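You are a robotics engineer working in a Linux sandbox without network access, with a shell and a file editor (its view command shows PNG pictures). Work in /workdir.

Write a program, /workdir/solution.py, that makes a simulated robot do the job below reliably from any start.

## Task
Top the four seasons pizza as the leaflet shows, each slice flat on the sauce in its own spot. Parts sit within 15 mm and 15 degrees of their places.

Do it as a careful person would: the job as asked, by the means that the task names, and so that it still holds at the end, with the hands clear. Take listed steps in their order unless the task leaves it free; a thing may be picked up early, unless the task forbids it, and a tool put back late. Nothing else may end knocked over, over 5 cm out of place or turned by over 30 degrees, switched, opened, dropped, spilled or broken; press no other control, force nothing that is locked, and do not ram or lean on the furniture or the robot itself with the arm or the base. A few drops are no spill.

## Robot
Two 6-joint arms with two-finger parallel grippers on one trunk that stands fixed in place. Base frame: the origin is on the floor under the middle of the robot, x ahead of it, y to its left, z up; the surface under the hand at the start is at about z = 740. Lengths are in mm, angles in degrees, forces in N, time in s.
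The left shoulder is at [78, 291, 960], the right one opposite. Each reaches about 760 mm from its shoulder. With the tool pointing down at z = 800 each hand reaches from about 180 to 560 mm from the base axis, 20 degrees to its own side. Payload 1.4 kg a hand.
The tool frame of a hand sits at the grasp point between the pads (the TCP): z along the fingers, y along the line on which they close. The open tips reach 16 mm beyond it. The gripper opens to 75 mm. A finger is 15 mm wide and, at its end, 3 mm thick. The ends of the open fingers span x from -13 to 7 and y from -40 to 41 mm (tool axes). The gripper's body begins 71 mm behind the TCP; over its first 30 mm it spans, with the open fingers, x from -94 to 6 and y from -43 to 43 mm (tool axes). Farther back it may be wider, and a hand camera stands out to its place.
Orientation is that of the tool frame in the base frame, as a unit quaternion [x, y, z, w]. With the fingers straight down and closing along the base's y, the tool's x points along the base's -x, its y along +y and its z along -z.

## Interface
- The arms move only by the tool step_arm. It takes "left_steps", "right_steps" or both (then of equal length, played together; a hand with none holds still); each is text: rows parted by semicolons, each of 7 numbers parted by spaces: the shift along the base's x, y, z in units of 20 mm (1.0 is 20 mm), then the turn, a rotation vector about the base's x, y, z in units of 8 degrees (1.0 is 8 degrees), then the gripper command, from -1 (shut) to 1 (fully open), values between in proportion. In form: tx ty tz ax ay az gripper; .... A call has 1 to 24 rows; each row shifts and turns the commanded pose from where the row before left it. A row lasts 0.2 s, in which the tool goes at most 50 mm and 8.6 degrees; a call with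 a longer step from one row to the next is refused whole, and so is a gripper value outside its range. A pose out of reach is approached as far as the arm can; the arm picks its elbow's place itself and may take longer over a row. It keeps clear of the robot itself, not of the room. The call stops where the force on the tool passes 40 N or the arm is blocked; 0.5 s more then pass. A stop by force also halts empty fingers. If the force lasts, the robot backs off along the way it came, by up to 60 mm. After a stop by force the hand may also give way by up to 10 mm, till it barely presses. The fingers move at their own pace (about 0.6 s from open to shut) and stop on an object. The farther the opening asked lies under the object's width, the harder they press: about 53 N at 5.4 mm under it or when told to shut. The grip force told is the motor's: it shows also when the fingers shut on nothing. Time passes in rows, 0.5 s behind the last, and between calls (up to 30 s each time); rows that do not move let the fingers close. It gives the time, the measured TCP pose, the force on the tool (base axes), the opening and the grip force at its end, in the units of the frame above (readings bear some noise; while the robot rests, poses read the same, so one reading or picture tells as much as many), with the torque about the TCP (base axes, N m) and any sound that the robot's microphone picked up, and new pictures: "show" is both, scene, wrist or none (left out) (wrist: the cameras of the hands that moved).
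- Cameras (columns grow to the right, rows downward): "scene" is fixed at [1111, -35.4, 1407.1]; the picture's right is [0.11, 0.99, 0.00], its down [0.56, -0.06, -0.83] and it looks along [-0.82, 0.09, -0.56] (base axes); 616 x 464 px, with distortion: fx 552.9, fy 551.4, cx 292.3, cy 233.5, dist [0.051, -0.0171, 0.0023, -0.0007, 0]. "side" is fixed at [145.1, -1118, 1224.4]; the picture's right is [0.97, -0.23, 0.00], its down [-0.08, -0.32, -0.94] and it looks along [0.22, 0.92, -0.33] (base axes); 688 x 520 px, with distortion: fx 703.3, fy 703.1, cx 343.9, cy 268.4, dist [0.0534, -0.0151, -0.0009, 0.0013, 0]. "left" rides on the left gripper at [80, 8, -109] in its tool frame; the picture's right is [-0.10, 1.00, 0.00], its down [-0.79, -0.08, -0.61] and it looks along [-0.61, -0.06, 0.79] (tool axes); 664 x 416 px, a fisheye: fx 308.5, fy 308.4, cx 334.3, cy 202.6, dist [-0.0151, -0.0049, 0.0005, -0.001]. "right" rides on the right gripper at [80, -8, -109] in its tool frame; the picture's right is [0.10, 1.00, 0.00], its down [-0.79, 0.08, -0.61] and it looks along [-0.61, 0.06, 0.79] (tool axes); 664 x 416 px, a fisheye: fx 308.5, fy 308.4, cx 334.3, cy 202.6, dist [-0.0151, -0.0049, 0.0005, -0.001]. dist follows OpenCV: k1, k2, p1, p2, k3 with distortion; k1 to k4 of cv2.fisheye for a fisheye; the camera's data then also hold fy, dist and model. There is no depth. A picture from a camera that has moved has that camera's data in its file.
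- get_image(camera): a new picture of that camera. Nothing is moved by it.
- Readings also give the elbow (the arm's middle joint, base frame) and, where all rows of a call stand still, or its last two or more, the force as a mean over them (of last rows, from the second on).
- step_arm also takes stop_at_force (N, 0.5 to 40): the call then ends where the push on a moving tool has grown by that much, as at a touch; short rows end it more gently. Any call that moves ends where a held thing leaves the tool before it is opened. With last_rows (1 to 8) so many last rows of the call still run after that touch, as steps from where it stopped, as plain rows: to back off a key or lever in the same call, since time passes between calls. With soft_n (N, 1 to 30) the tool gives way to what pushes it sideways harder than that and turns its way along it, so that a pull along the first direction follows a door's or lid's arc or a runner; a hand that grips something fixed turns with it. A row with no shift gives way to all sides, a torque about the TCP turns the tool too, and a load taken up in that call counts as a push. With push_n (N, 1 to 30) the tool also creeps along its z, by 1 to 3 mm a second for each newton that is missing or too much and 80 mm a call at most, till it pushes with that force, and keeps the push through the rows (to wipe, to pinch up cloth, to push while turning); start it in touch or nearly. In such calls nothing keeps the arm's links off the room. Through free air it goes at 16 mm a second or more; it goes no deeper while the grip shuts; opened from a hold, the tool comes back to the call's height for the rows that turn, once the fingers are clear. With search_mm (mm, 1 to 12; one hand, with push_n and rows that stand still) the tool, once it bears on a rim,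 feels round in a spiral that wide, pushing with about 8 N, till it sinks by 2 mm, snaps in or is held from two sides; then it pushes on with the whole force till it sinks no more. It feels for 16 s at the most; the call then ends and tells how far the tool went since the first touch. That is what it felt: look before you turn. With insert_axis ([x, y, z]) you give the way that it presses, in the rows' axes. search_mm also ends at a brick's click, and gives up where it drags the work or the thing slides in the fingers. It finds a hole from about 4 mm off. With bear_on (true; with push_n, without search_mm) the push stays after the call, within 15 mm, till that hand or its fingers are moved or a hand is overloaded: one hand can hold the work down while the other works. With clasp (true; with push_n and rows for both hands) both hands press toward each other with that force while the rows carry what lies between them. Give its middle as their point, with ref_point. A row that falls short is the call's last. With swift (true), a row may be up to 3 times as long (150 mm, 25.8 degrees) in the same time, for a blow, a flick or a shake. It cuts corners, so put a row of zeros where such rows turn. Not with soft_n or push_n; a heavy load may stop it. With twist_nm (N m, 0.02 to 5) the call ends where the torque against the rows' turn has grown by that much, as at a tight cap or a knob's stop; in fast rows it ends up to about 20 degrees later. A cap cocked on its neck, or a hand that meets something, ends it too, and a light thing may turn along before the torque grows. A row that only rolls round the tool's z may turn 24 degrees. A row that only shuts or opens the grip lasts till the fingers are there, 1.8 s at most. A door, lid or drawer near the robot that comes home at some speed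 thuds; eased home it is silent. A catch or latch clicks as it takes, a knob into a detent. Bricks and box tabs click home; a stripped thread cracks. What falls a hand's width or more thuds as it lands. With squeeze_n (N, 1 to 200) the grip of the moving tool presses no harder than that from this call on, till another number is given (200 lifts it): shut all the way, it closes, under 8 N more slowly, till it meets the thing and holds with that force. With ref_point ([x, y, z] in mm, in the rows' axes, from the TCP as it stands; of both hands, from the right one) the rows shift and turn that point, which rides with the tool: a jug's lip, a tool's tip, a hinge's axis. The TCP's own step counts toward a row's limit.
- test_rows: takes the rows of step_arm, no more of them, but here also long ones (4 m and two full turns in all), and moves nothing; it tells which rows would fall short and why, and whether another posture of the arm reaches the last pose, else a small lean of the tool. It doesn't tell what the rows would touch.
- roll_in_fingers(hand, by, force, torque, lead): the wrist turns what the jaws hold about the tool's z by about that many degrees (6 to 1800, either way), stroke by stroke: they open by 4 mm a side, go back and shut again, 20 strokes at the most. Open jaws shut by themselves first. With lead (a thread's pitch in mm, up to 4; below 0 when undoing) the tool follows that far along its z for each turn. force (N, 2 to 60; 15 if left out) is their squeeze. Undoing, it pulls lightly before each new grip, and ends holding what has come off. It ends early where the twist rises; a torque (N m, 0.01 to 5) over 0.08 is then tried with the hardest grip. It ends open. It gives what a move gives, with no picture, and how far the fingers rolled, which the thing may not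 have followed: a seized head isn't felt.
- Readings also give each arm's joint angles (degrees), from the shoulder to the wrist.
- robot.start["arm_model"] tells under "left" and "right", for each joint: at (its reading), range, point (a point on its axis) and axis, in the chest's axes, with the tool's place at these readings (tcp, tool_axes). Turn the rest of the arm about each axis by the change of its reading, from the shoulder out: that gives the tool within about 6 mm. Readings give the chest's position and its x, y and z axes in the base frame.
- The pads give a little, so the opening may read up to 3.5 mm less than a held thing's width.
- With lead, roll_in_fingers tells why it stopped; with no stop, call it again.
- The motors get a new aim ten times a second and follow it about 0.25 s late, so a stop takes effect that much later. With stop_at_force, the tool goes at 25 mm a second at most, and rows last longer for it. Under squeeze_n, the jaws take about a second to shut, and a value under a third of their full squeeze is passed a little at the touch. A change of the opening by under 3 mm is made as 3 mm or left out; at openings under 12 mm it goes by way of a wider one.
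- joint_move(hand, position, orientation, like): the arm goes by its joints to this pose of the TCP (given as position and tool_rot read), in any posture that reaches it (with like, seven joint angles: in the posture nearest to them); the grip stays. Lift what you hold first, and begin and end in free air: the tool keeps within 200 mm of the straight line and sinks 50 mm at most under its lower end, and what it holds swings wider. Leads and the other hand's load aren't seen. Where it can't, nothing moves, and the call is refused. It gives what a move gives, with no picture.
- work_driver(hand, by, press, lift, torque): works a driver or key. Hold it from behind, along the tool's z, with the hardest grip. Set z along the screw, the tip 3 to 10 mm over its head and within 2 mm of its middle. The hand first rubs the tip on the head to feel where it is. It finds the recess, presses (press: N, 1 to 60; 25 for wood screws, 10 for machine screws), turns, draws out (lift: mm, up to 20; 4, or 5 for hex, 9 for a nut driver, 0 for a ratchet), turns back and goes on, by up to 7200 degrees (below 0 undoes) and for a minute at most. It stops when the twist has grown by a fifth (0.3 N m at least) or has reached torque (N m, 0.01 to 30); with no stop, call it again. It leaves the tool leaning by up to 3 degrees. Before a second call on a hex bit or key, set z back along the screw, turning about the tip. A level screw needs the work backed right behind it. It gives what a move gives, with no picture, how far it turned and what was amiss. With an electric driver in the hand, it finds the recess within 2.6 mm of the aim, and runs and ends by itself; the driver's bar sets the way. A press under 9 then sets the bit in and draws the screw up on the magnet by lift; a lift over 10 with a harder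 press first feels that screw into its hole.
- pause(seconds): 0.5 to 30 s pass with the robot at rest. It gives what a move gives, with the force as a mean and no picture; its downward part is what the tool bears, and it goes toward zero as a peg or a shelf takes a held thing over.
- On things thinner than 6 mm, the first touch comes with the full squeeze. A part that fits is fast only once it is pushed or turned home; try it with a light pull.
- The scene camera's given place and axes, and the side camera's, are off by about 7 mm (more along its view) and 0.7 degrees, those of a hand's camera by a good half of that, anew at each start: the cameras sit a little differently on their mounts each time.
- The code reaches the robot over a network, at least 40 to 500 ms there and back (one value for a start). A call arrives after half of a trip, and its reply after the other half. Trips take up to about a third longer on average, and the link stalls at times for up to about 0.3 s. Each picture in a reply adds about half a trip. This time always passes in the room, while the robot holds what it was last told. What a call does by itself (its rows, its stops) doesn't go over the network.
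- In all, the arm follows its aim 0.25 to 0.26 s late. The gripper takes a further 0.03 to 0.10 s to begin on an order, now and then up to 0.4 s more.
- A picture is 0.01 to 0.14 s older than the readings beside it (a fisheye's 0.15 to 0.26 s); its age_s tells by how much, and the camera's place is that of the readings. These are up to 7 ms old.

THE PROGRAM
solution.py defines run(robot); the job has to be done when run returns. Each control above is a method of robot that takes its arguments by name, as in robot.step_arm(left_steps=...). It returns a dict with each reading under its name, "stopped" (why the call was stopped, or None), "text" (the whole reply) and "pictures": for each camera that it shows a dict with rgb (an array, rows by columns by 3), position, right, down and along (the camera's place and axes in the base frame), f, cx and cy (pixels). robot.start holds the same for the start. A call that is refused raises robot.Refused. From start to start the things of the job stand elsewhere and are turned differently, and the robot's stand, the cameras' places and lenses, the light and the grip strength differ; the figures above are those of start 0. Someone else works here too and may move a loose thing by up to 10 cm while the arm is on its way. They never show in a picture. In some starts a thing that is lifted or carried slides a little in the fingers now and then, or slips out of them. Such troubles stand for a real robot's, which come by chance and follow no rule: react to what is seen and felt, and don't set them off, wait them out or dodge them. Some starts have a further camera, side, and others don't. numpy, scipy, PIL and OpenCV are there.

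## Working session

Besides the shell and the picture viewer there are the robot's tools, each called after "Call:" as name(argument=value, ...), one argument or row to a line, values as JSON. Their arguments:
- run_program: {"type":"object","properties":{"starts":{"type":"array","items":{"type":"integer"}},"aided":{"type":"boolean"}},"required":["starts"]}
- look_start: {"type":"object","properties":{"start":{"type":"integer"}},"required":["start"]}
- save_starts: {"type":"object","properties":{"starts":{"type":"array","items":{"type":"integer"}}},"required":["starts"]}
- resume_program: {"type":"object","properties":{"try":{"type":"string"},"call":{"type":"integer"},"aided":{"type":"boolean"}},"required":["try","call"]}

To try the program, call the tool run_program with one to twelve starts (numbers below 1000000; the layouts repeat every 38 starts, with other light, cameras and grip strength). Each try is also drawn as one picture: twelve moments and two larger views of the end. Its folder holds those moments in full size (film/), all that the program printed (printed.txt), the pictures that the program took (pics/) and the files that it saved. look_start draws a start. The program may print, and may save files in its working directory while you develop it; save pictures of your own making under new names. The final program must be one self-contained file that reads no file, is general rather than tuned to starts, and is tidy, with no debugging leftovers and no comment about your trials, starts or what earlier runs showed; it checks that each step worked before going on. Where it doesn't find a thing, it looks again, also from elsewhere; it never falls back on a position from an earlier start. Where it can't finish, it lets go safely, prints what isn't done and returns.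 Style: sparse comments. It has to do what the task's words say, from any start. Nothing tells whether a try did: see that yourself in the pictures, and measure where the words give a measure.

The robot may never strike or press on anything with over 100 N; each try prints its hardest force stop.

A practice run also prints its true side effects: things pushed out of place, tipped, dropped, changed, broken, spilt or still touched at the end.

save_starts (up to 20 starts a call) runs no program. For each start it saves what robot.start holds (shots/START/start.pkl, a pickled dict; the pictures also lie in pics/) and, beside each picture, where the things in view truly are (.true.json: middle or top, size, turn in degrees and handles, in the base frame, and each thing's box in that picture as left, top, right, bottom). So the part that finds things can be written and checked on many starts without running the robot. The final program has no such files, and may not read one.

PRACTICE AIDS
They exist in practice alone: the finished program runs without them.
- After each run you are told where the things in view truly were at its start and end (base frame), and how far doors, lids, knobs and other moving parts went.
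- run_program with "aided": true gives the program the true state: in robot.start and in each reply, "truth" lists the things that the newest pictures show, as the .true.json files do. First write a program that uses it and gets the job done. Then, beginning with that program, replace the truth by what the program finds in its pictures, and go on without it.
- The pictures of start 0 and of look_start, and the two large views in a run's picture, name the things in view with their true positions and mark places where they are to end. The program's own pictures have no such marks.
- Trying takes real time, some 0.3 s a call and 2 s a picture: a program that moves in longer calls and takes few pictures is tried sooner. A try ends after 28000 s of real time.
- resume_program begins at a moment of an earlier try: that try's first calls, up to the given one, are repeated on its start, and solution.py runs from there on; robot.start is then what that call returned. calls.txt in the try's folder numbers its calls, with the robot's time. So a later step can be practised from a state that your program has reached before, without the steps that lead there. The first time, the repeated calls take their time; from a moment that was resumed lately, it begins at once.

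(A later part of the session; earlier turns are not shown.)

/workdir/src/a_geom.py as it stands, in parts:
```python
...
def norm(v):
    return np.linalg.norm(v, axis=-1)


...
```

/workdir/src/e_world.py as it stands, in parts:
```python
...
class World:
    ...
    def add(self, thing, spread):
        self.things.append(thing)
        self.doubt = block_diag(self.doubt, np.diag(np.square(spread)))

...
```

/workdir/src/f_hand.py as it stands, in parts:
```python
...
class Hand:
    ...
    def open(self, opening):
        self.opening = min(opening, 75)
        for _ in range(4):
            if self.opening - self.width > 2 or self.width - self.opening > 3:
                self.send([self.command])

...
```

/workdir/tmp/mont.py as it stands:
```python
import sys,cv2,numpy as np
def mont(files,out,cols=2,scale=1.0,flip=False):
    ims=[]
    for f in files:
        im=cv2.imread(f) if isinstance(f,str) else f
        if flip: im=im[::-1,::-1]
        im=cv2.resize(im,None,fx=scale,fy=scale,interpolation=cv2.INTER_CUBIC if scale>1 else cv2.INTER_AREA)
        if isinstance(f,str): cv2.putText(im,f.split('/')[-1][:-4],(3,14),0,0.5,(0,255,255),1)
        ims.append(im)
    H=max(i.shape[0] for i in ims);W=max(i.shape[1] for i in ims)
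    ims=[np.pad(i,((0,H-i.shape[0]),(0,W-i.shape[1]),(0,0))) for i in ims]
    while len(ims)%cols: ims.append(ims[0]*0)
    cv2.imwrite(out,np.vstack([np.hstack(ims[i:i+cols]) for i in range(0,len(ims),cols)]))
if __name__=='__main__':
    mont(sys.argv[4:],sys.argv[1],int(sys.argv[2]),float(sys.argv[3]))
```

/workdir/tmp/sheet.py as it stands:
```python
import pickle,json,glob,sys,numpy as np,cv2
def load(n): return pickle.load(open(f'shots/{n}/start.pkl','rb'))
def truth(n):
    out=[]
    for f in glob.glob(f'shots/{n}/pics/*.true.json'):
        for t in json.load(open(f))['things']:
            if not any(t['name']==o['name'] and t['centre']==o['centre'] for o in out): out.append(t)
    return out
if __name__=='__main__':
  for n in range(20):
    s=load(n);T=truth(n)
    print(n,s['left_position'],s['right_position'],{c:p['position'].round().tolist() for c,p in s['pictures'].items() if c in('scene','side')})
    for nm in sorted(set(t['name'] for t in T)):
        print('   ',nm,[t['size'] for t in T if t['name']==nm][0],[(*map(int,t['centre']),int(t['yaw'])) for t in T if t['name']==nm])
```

View /workdir/tmp/a.png

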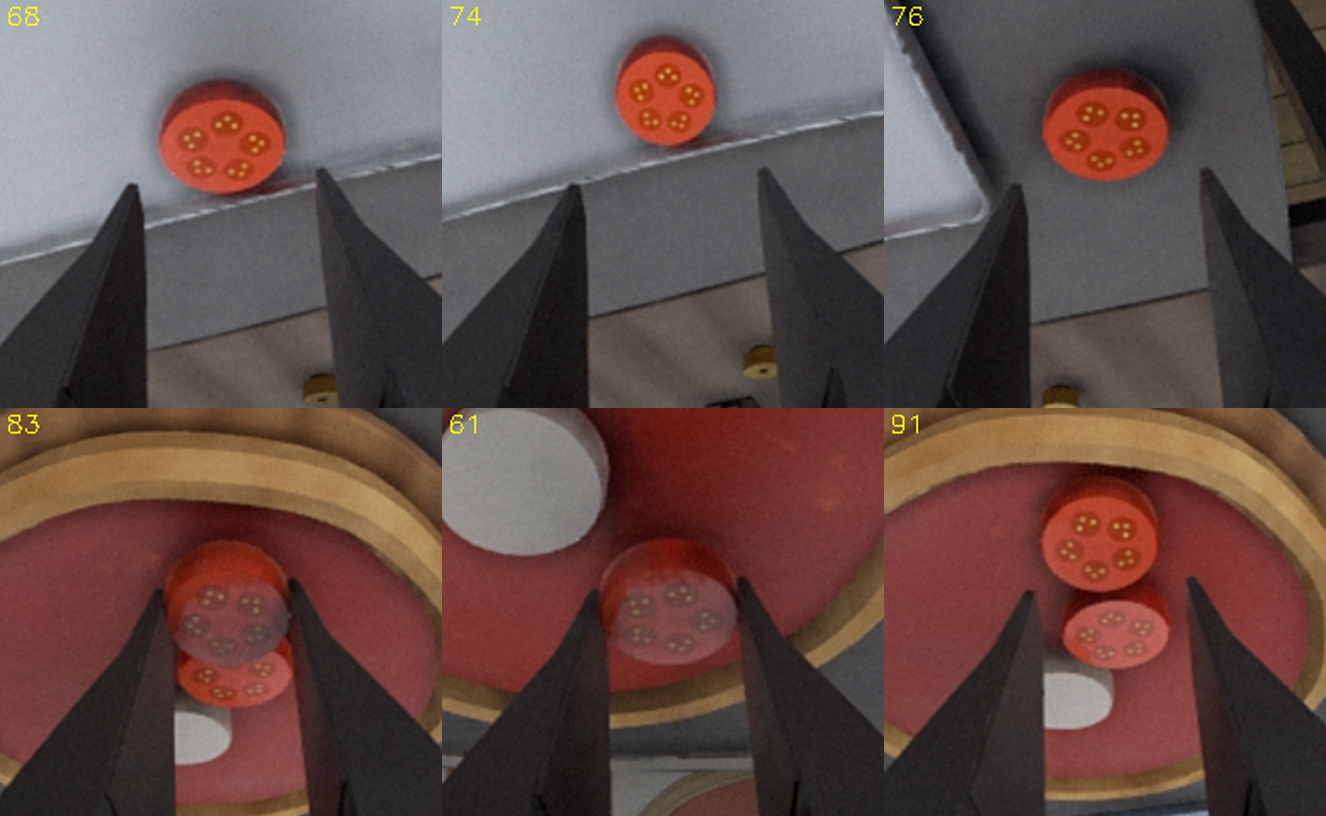

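```bash
cd /workdir && sed -n 68,72p runs/013_start0/calls.txt | cut -c1-150; cat > solution.py <<'E'
def run(robot):
    def g(w, sq, n=1):
        r = robot.step_arm(left_steps=";".join(["0 0 0 0 0 0 %.4f" % (w / 37.5 - 1)] * n), squeeze_n=sq)
        return "%.1f:%.1f/%.1f" % (r["time"] % 100, r["left_width"], r["left_finger_force"])
    for sq in (1, 2):
        for k in range(3):
            print("sq", sq, g(0, sq), g(0, sq), g(0, sq), g(47, sq))
    for sq in (2, 200):
        for w in (39, 38, 37, 36):
            print("pos", sq, w, g(w, sq), g(w, sq), g(47, sq))
    for w in (35.5, 35, 34.5, 34, 38):
        print("pos", w, g(w, 200), g(w, 200), g(47, 200))
E
```

```text
68 109.1 s get_image
69 110.6 s step_arm
70 111.7 s step_arm
71 114.3 s step_arm
72 115.3 s step_arm
```

Call:
resume_program(
  try="013_start0",
  call=70,
  aided=true,
)

```text
start 0: the program ran to its end; ended at 177 s after 63 calls; force stops 0; side effects: top tomato0 broken; picture: runs/014_start0/film.png
truly, at the start (base frame, mm): pizza base middle [367.0, 39.0, 761.0], turned -46.0 degrees; mozzarella slice middle [512.0, -208.0, 750.0], turned -84.0 degrees; tomato slice middle [356.0, 400.0, 749.0], turned 167.0 degrees; tomato slice middle [471.0, 380.0, 749.0], turned 60.0 degrees; tomato slice middle [225.0, 417.0, 745.0], turned -84.0 degrees; mushroom slice middle [308.0, 306.0, 749.0], turned -96.0 degrees; mushroom slice middle [387.0, 297.0, 749.0], turned -96.0 degrees; mushroom slice middle [467.0, 288.0, 749.0], turned -96.0 degrees; courgette slice middle [342.0, -307.0, 749.0], turned -84.0 degrees; courgette slice middle [422.0, -298.0, 749.0], turned -84.0 degrees; courgette slice middle [501.0, -289.0, 749.0], turned -84.0 degrees; olive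 ring middle [294.0, -231.0, 749.0], turned -84.0 degrees; olive ring middle [343.0, -226.0, 749.0], turned -84.0 degrees; olive ring middle [393.0, -220.0, 749.0], turned -84.0 degrees; olive ring middle [443.0, -215.0, 749.0], turned -84.0 degrees; round pizza board middle [433.0, 51.0, 746.0], turned -102.0 degrees
truly, at the end (base frame, mm): pizza base middle [436.0, 49.0, 761.0], turned -85.0 degrees; mozzarella slice middle [433.0, 48.0, 766.0], turned 6.0 degrees; tomato slice middle [356.0, 400.0, 749.0], turned 170.0 degrees; tomato slice middle [462.0, 84.0, 766.0], turned 20.0 degrees; tomato slice middle [225.0, 417.0, 745.0], turned -84.0 degrees; mushroom slice middle [308.0, 306.0, 749.0], turned -96.0 degrees; mushroom slice middle [388.0, 297.0, 749.0], turned -96.0 degrees; mushroom slice middle [467.0, 288.0, 749.0], turned -96.0 degrees; courgette slice middle [342.0, -307.0, 749.0], turned -84.0 degrees; courgette slice middle [422.0, -298.0, 749.0], turned -84.0 degrees; courgette slice middle [501.0, -289.0, 749.0], turned -84.0 degrees; olive ring middle [294.0, -231.0, 749.0], turned -84.0 degrees; olive ring middle [343.0, -226.0, 749.0], turned -84.0 degrees; olive ring middle [393.0, -220.0, 749.0], turned -84.0 degrees; olive ring middle [443.0, -215.0, 749.0], turned -84.0 degrees; steel topping tray middle [393.0, 336.0, 745.0], turned -96.0 degrees
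sq 1 13.3:37.4/2.5 14.2:37.4/2.8 15.1:37.4/2.9 16.2:47.4/0.0
sq 1 17.6:38.5/0.9 18.5:38.5/0.9 19.4:38.5/0.6 20.4:46.6/0.0
sq 1 21.9:38.1/1.7 22.8:38.1/2.5 23.6:38.1/1.7 24.7:47.0/0.2
sq 2 26.1:38.1/1.1 27.0:38.1/1.3 27.9:38.1/1.4 28.9:47.0/0.1
sq 2 30.4:35.9/8.7 31.3:35.1/5.5 32.1:35.1/5.2 33.0:47.4/0.0
sq 2 34.7:35.9/2.8 35.5:35.9/2.8 36.4:35.9/2.8 37.5:47.0/0.0
pos 2 39 38.7:38.1/0.5 39.6:38.1/0.4 40.7:47.4/0.0
pos 2 38 41.9:37.4/1.2 42.8:37.4/1.1 43.9:47.4/0.0
pos 2 37 45.5:36.3/2.7 46.4:36.3/3.0 47.4:47.0/0.0
pos 2 36 49.3:28.5/12.9 49.9:35.9/0.1 51.0:47.0/0.1
pos 200 39 52.0:38.9/0.1 52.9:38.9/0.0 53.8:47.0/0.1
pos 200 38 54.8:37.7/0.1 55.7:37.7/0.0 56.8:47.0/0.1
pos 200 37 57.8:37.0/0.1 58.7:37.0/0.2 59.8:47.0/0.1
pos 200 36 60.6:35.9/0.1 61.5:35.9/0.0 62.5:47.0/0.0
pos 35.5 63.4:35.9/0.0 64.3:35.9/0.0 65.3:47.0/0.0
pos 35 66.2:34.8/0.1 67.1:34.8/0.0 68.1:47.0/0.1
pos 34.5 69.2:34.8/0.0 70.1:34.8/0.0 71.1:47.0/0.0
pos 34 72.2:34.0/0.0 73.0:34.0/0.0 74.1:47.0/0.1
pos 38 75.2:37.7/0.0 76.0:37.7/0.1 77.3:47.0/0.0
```

```bash
cd /workdir; sed -n '1,25p;84,124p;187,275p' runs/013_start3/trace.txt | cut -c1-200 | grep -v " move \| shift "; python3 - <<'E'
import sys; sys.path.insert(0,'tmp')
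from sheet import *
S=set()
for n in range(40):
    for t in truth(n):
        if 'tray' not in t['name']: S.add((t['name'],tuple(t['size'])))
print(S)
E
```

```text
3 5s look () -> None L bas(1,1,0,0) tom(3,3,-1) mus(2,2,-0,-0) mus(2,1,-0,-0) mus(1,1,-0,-0) boa +1
5 9s look () -> None L mus(2,1,-0,-0) mus(1,0,0,-0) boa tom(2,1,2) +1
8 14s look () -> None R bas(-0,1,0,-0) boa cou(-3,2,0) cou(-3,2,0) cou(-3,1,-0) oli(-1,3,-0) oli(-1,1,-0) oli(-1,2,-0) +1
10 18s look () -> None R bas(-1,1,0,-0) boa cou(-0,1,-0) cou(-0,1,0) oli(0,1,0) oli(0,1,-0) moz(-0,2,-0) +1
11 18s forget_base () -> None  +0
12 22s look () -> None R boa(-0,1,0) cou(-0,1,-0) cou(-0,1,-0) oli(0,1,0) oli-miss moz(-1,1,0) bas(-1,1,0,0) +1
11 22s find_base ([365.3,-51.9]) -> True  +2
13 22s seat () -> [403.6,57.8]  +0
15 29s look () -> None L boa(-1,1,0) oli-miss moz(-1,1,0) bas(-1,1,0,0) +1
18 36s shut () -> 15.7  +1
   STOP 19 stopped in row 13 (left hand): the held thing left the tool; the commanded pose is now the
13 121s seat_base () -> True  +50
63 121s plan_transfer (mozz[506, -183, 758] spot[0, 0] (R L)) -> (R 14 g10)  +0
65 128s look () -> None R boa cou(1,1,-0) oli(-0,2,0) moz(-1,2,1) bas(-1,1,0,-0) +1
66 128s plan_transfer (mozz[506, -183, 758] spot[0, 0] (R)) -> (R 14 g10)  +0
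70 135s shut () -> 42.6  +1
63 137s pick (mozz[506, -183, 758] spot[0, 0]) -> R  +9
72 137s landing (R spot[0, 0]) -> [401.1,65.9,763.7,50.5,14.0]  +0
73 140s look () -> None R mus(-0,2,0,-1) bas(-1,1,0,-0) Hmoz(1,0,1) +1
74 140s landing (R spot[0, 0]) -> [400.3,64.7,763.7,50.5,14.0]  +0
77 145s look () -> None R mus(-1,2,-0,-1) bas(-1,1,-0,-0) moz(-1,2,1) tom(0,-44,9) +1
72 145s place (R) -> True  +6
78 145s plan_transfer (toma[350, 337, 764] spot[34, 34] (L R)) -> (L 14 g80)  +0
80 153s look () -> None L mus(-1,3,0,1) mus(-1,2,0,-0) mus(-1,2,-0,-1) tom(-0,3,0) tom(0,5,-2) +1
81 153s plan_transfer (toma[350, 386, 753] spot[34, 34] (L)) -> (L 14 g30)  +0
82 157s look () -> None L mus(-1,2,0,-0) mus(-1,2,-0,-1) tom(-1,2,1) +1
83 157s plan_transfer (toma[349, 383, 756] spot[34, 34] (L)) -> (L 14 g30)  +0
85 162s shut () -> 37.1  +1
78 164s pick (toma[350, 337, 764] spot[34, 34]) -> L  +9
87 164s landing (L spot[34, 34]) -> [434.7,97.4,763.0,3.1,14.0]  +0
121 227s place (L) -> True  +8
129 227s plan_transfer (mush[428, 302, 755] spot[32, -34] (L R)) -> (L 14 g-10)  +0
130 230s look () -> None L mus(-2,2,0,1) mus(-2,1,0,-0) boa bas-miss moz(-1,1,0) tom(-2,1,0) tom(-1,1,0) +1
131 230s plan_transfer (mush[428, 302, 755] spot[32, -34] (L)) -> (L 14 g-10)  +0
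136 239s shut () -> 33.3  +1
129 240s pick (mush[428, 302, 755] spot[32, -34]) -> L  +9
138 240s landing (L spot[32, -34]) -> [436.3,35.2,764.5,-9.3,14.0]  +0
139 243s look () -> None L cou(-1,2,-0) cou(-0,2,-0) oli(-1,3,-0) oli(-0,2,-0) bas(-2,1,-0,-0) moz(-1,1,0) tom(-2,1,0) tom(-1,1,0) tom(-1,1,0) Hmus(-1,1,0,-2) +1
140 243s landing (L spot[32, -34]) -> [431.4,37.4,765.3,-22.8,14.0]  +0
141 247s look () -> None L cou(-1,2,-0) oli(-1,3,-0) oli(-0,2,-0) oli(-1,1,-0) bas(-2,1,-0,-0) moz(-1,1,0) tom(-2,1,0) tom(-1,1,0) tom(-1,1,0) Hmus(2,1,-2,-0) +1
142 247s landing (L spot[32, -34]) -> [429.6,38.6,766.5,-24.3,14.0]  +0
145 251s look () -> None L cou(-0,1,0) cou(-1,2,0) cou(-1,2,0) oli(-1,3,-0) oli(-0,2,-0) oli(-1,1,-1) bas(-2,1,-0,-0) moz(-1,1,1) tom(-2,1,0) tom(-1,1,0) tom(-1,1,0) mus(0,0,-1,0) +1
138 251s place (L) -> True  +8
146 251s plan_transfer (mush[508, 303, 755] spot[35, -75] (L R)) -> (L 14 g-50)  +0
147 254s look () -> None L mus(-2,1,0,1) boa bas(-1,1,-0,-0) moz(-1,1,0) tom(-1,1,0) mus(-1,1,-0,2) +1
148 254s plan_transfer (mush[508, 302, 755] spot[35, -75] (L)) -> (L 14 g-50)  +0
151 261s shut () -> 32.6  +1
146 262s pick (mush[508, 303, 755] spot[35, -75]) -> L  +7
153 262s landing (L spot[35, -75]) -> [436.2,-5.6,762.8,-49.2,14.0]  +0
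154 266s look () -> None L oli(-1,1,0) oli(-0,2,-0) oli(-1,1,-0) bas(-1,1,-0,-0) tom(-1,1,0) moz(-0,-1,2) mus(2,-1,-5,1) Hmus(-0,1,-1,-0) +1
155 266s landing (L spot[32, -34]) -> [434.7,38.8,763.7,-48.2,14.0]  +0
156 270s look () -> None L oli(-1,1,-0) oli(-0,2,-0) oli(-1,2,-0) bas(-1,1,-0,-0) tom(-1,1,1) moz(-1,1,2) tom(-1,0,0) Hmus(0,-2,-1,0) +1
157 270s landing (L spot[32, -34]) -> [432.6,40.8,765.2,-48.8,14.0]  +0
161 276s look () -> None L oli(-1,1,-0) oli(-0,2,-0) oli(-1,2,-0) bas(-1,1,-0,-0) tom(-1,1,0) moz(-1,2,2) tom(-1,0,0) mus(-0,1,-1,-1) +1
153 276s place (L) -> False  +9
162 276s plan_transfer (mush[436, 34, 781] spot[32, -34] (L R)) -> (L 14 g-50)  +0
163 278s look () -> None L cou(-0,1,1) oli(-1,1,-0) oli(-0,2,-0) oli(-1,2,-0) bas(-1,1,-0,-0) tom(-1,1,1) moz(-1,2,2) tom(-1,0,0) mus(-0,0,-1,-1) +1
164 278s plan_transfer (mush[436, 33, 781] spot[32, -34] (L)) -> (L 14 g-50)  +0
167 285s shut () -> 32.0  +1
162 286s pick (mush[436, 34, 781] spot[32, -34]) -> L  +7
169 286s landing (L spot[32, -34]) -> [432.0,39.1,761.5,-49.2,14.0]  +0
170 288s look () -> None L oli(-0,2,-0) oli(-1,2,-0) bas(-1,1,-0,-0) tom(-1,1,1) moz(-1,2,2) tom(-1,0,0) Hmus(2,-3,-5,-2) +1
171 288s landing (L spot[32, -34]) -> [429.7,42.8,766.4,-49.0,14.0]  +0
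178 297s look () -> None L oli(-1,1,-0) oli(-1,2,-0) oli(-1,2,-0) bas(-1,1,-0,-0) tom(-1,1,1) moz(-2,2,2) tom(-1,0,0) mus(-1,1,-1,-0) +1
169 297s place (L) -> False  +10
179 297s plan_transfer (mush[433, 39, 781] spot[32, -34] (L R)) -> (L 14 g-50)  +0
180 300s look () -> None L oli(-1,2,-0) oli(-1,2,-1) oli(-1,2,-0) bas(-1,0,-0,-0) tom(-1,1,1) moz(-2,2,2) tom(-1,0,0) mus(-1,1,-1,-0) +1
181 300s plan_transfer (mush[433, 39, 781] spot[32, -34] (L)) -> (L 14 g-50)  +0
184 307s shut () -> 30.4  +1
{('thumb nut', (25.0, 25.0, 16.0)), ('mushroom slice', (40.0, 33.0, 11.0)), ('courgette slice', (36.0, 36.0, 11.0)), ('round pizza board', (272.0, 272.0, 13.0)), ('mozzarella slice', (46.0, 46.0, 13.0)), ('pizza base', (250.0, 250.0, 17.0)), ('olive ring', (20.0, 17.0, 11.0)), ('tomato slice', (40.0, 40.0, 11.0))}
```

```bash
cd /workdir && cat tmp/rp.py; python3 - <<'E'
import pickle, numpy as np
from scipy.spatial.transform import Rotation
L=pickle.load(open(f'runs/013_start3/log.pkl','rb'))
for i in list(range(134,145))+list(range(150,155)):
    n,kw,r=L[i]
    if n!='step_arm': continue
    R=Rotation.from_quat(r['left_tool_rot']).as_matrix(); y=np.degrees(np.arctan2(R[1,1],R[0,1]))-90
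    t=min([t for t in r['truth'] if 'mush' in t['name']],key=lambda t:np.linalg.norm(np.array(t['centre'])-r['left_position']))
    print(i,r['left_position'],'%.1f'%y,r['left_width'],t['centre'],t['yaw']+90,t['tilt'],'rel %.0f'%(y-t['yaw']-90))
E
```

```text
"""perception replay: rp.py RUN [indices to draw...]"""
import sys,pickle,time; sys.path.insert(0,'tmp')
from mont import mont
exec(''.join(open(f'src/{f}.py').read() for f in('a_geom','b_arm','c_view','d_shapes','e_world','f_hand','g_job','z_dev')))
np.set_printoptions(linewidth=200,suppress=True,precision=2)
def draw(hand,tag,k=1):
    v=hand.view; im=cv2.resize(np.clip(v.rgb[...,::-1]*(.75+.45*v.free[...,None]),0,255).astype('u1'),None,fx=k,fy=k,interpolation=cv2.INTER_CUBIC)
    for t in hand.world.things+([hand.held] if hand.held else []):
        for p in v.project(placed(t.pose,t.shape.outline(eye_of(v,t.pose))[0]))[::1+(k<2)]: cv2.circle(im,tuple(int(x) for x in ((p+.5)*k)),0 if k<2 else 1,(0,255,0) if t.seen_in(v) else (255,0,255))
    cv2.putText(im,str(tag),(3,14),0,.5,(0,255,255),1); return im
def replay(run,show=(),each=None):
    L=pickle.load(open(f'runs/{run}/log.pkl','rb')); _log.clear(); _lines.clear()
    class Rb: start=L[0][2]
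    job=Job(Rb); H={h.side:h for h in job.hands}; ims=[]; _log.append(L[0])
    for i,(name,kw,r) in list(enumerate(L))[1:]:
        _log.append((name,kw,r))
        if name=='step_arm': H['left' if 'left_steps' in kw else 'right'].read(r)
        elif kw.get('camera') in H:
            h=H[kw['camera']]; h.look(r['pictures'][h.side])
            if i in show: ims.append(draw(h,i))
            if each: each(i,h,r)
    return job,ims
if __name__=='__main__':
    t0=time.time(); job,ims=replay(sys.argv[1],list(map(int,sys.argv[2:]))); print('\n'.join(_lines),time.time()-t0)
    if ims: mont(ims,'tmp/a.png',2)
134 [423.5, 300.7, 759.7] -9.6 48.6 [430.0, 301.0, 749.0] 0.0 0 rel -10
135 [427.0, 300.2, 760.2] -9.8 48.6 [430.0, 301.0, 749.0] 0.0 0 rel -10
136 [429.9, 300.4, 761.1] -9.8 33.3 [435.0, 300.0, 750.0] 15.0 0 rel -25
137 [428.2, 299.5, 807.1] -9.8 33.3 [433.0, 300.0, 795.0] 15.0 0 rel -25
138 [437.6, 35.6, 793.6] -9.0 33.3 [442.0, 35.0, 780.0] 16.0 1 rel -25
140 [430.0, 37.6, 796.2] -22.3 33.3 [434.0, 36.0, 783.0] 3.0 1 rel -25
142 [429.5, 37.6, 781.0] -23.8 33.3 [434.0, 36.0, 768.0] 1.0 1 rel -25
143 [429.1, 37.5, 780.1] -23.9 41.3 [434.0, 36.0, 765.0] 1.0 0 rel -25
144 [429.8, 37.4, 807.7] -24.0 41.3 [434.0, 36.0, 765.0] 1.0 0 rel -25
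150 [506.2, 305.8, 759.9] -48.8 44.2 [510.0, 301.0, 749.0] 0.0 0 rel -49
151 [505.9, 305.4, 759.8] -48.9 32.6 [509.0, 301.0, 750.0] 0.0 0 rel -49
152 [509.1, 304.5, 806.4] -49.0 32.6 [512.0, 301.0, 796.0] 0.0 0 rel -49
153 [436.0, -1.5, 793.9] -48.9 32.6 [440.0, -5.0, 782.0] 0.0 0 rel -49
```

```bash
cd /workdir && python3 - <<'E'
import pickle, numpy as np, cv2, sys
sys.path.insert(0,'tmp')
from mont import mont
L=pickle.load(open(f'runs/013_start3/log.pkl','rb'))
ims=[]
for i in (139,141,145,148-1,154,156):
    p=list(L[i][2]['pictures'].values())[0]
    im=p['rgb'][20:300,170:490,::-1].copy(); cv2.putText(im,str(i),(3,14),0,0.5,(0,255,255),1); ims.append(im)
mont(ims,'tmp/a.png',3,1.5)
E
```

```text
(no output)
```

View /workdir/tmp/a.png

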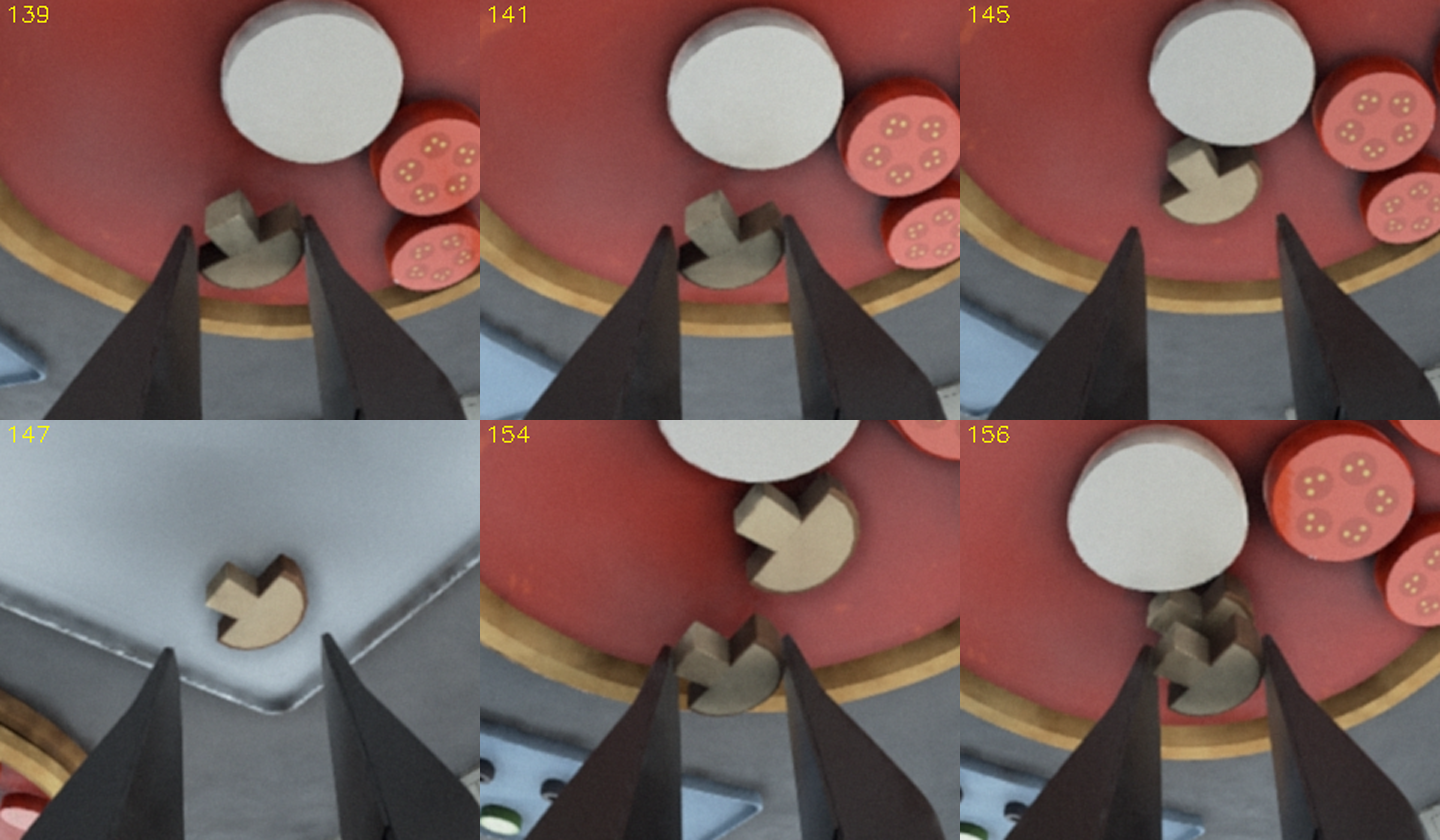

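```bash
cd /workdir && ls tmp/*.png | head -50; python3 - <<'E'
import pickle, numpy as np, cv2, sys
sys.path.insert(0,'tmp')
from mont import mont
L=pickle.load(open(f'runs/013_start0/log.pkl','rb'))
ims=[]
for i in (8,40):
    p=list(L[i][2]['pictures'].values())[0]
    im=p['rgb'][:,:,::-1].copy(); cv2.putText(im,str(i),(3,14),0,0.5,(0,255,255),1); ims.append(im)
mont(ims,'tmp/a.png',1,1.6)
E
```

```text
tmp/a.png
tmp/b.png
tmp/leaf_raw.png
```

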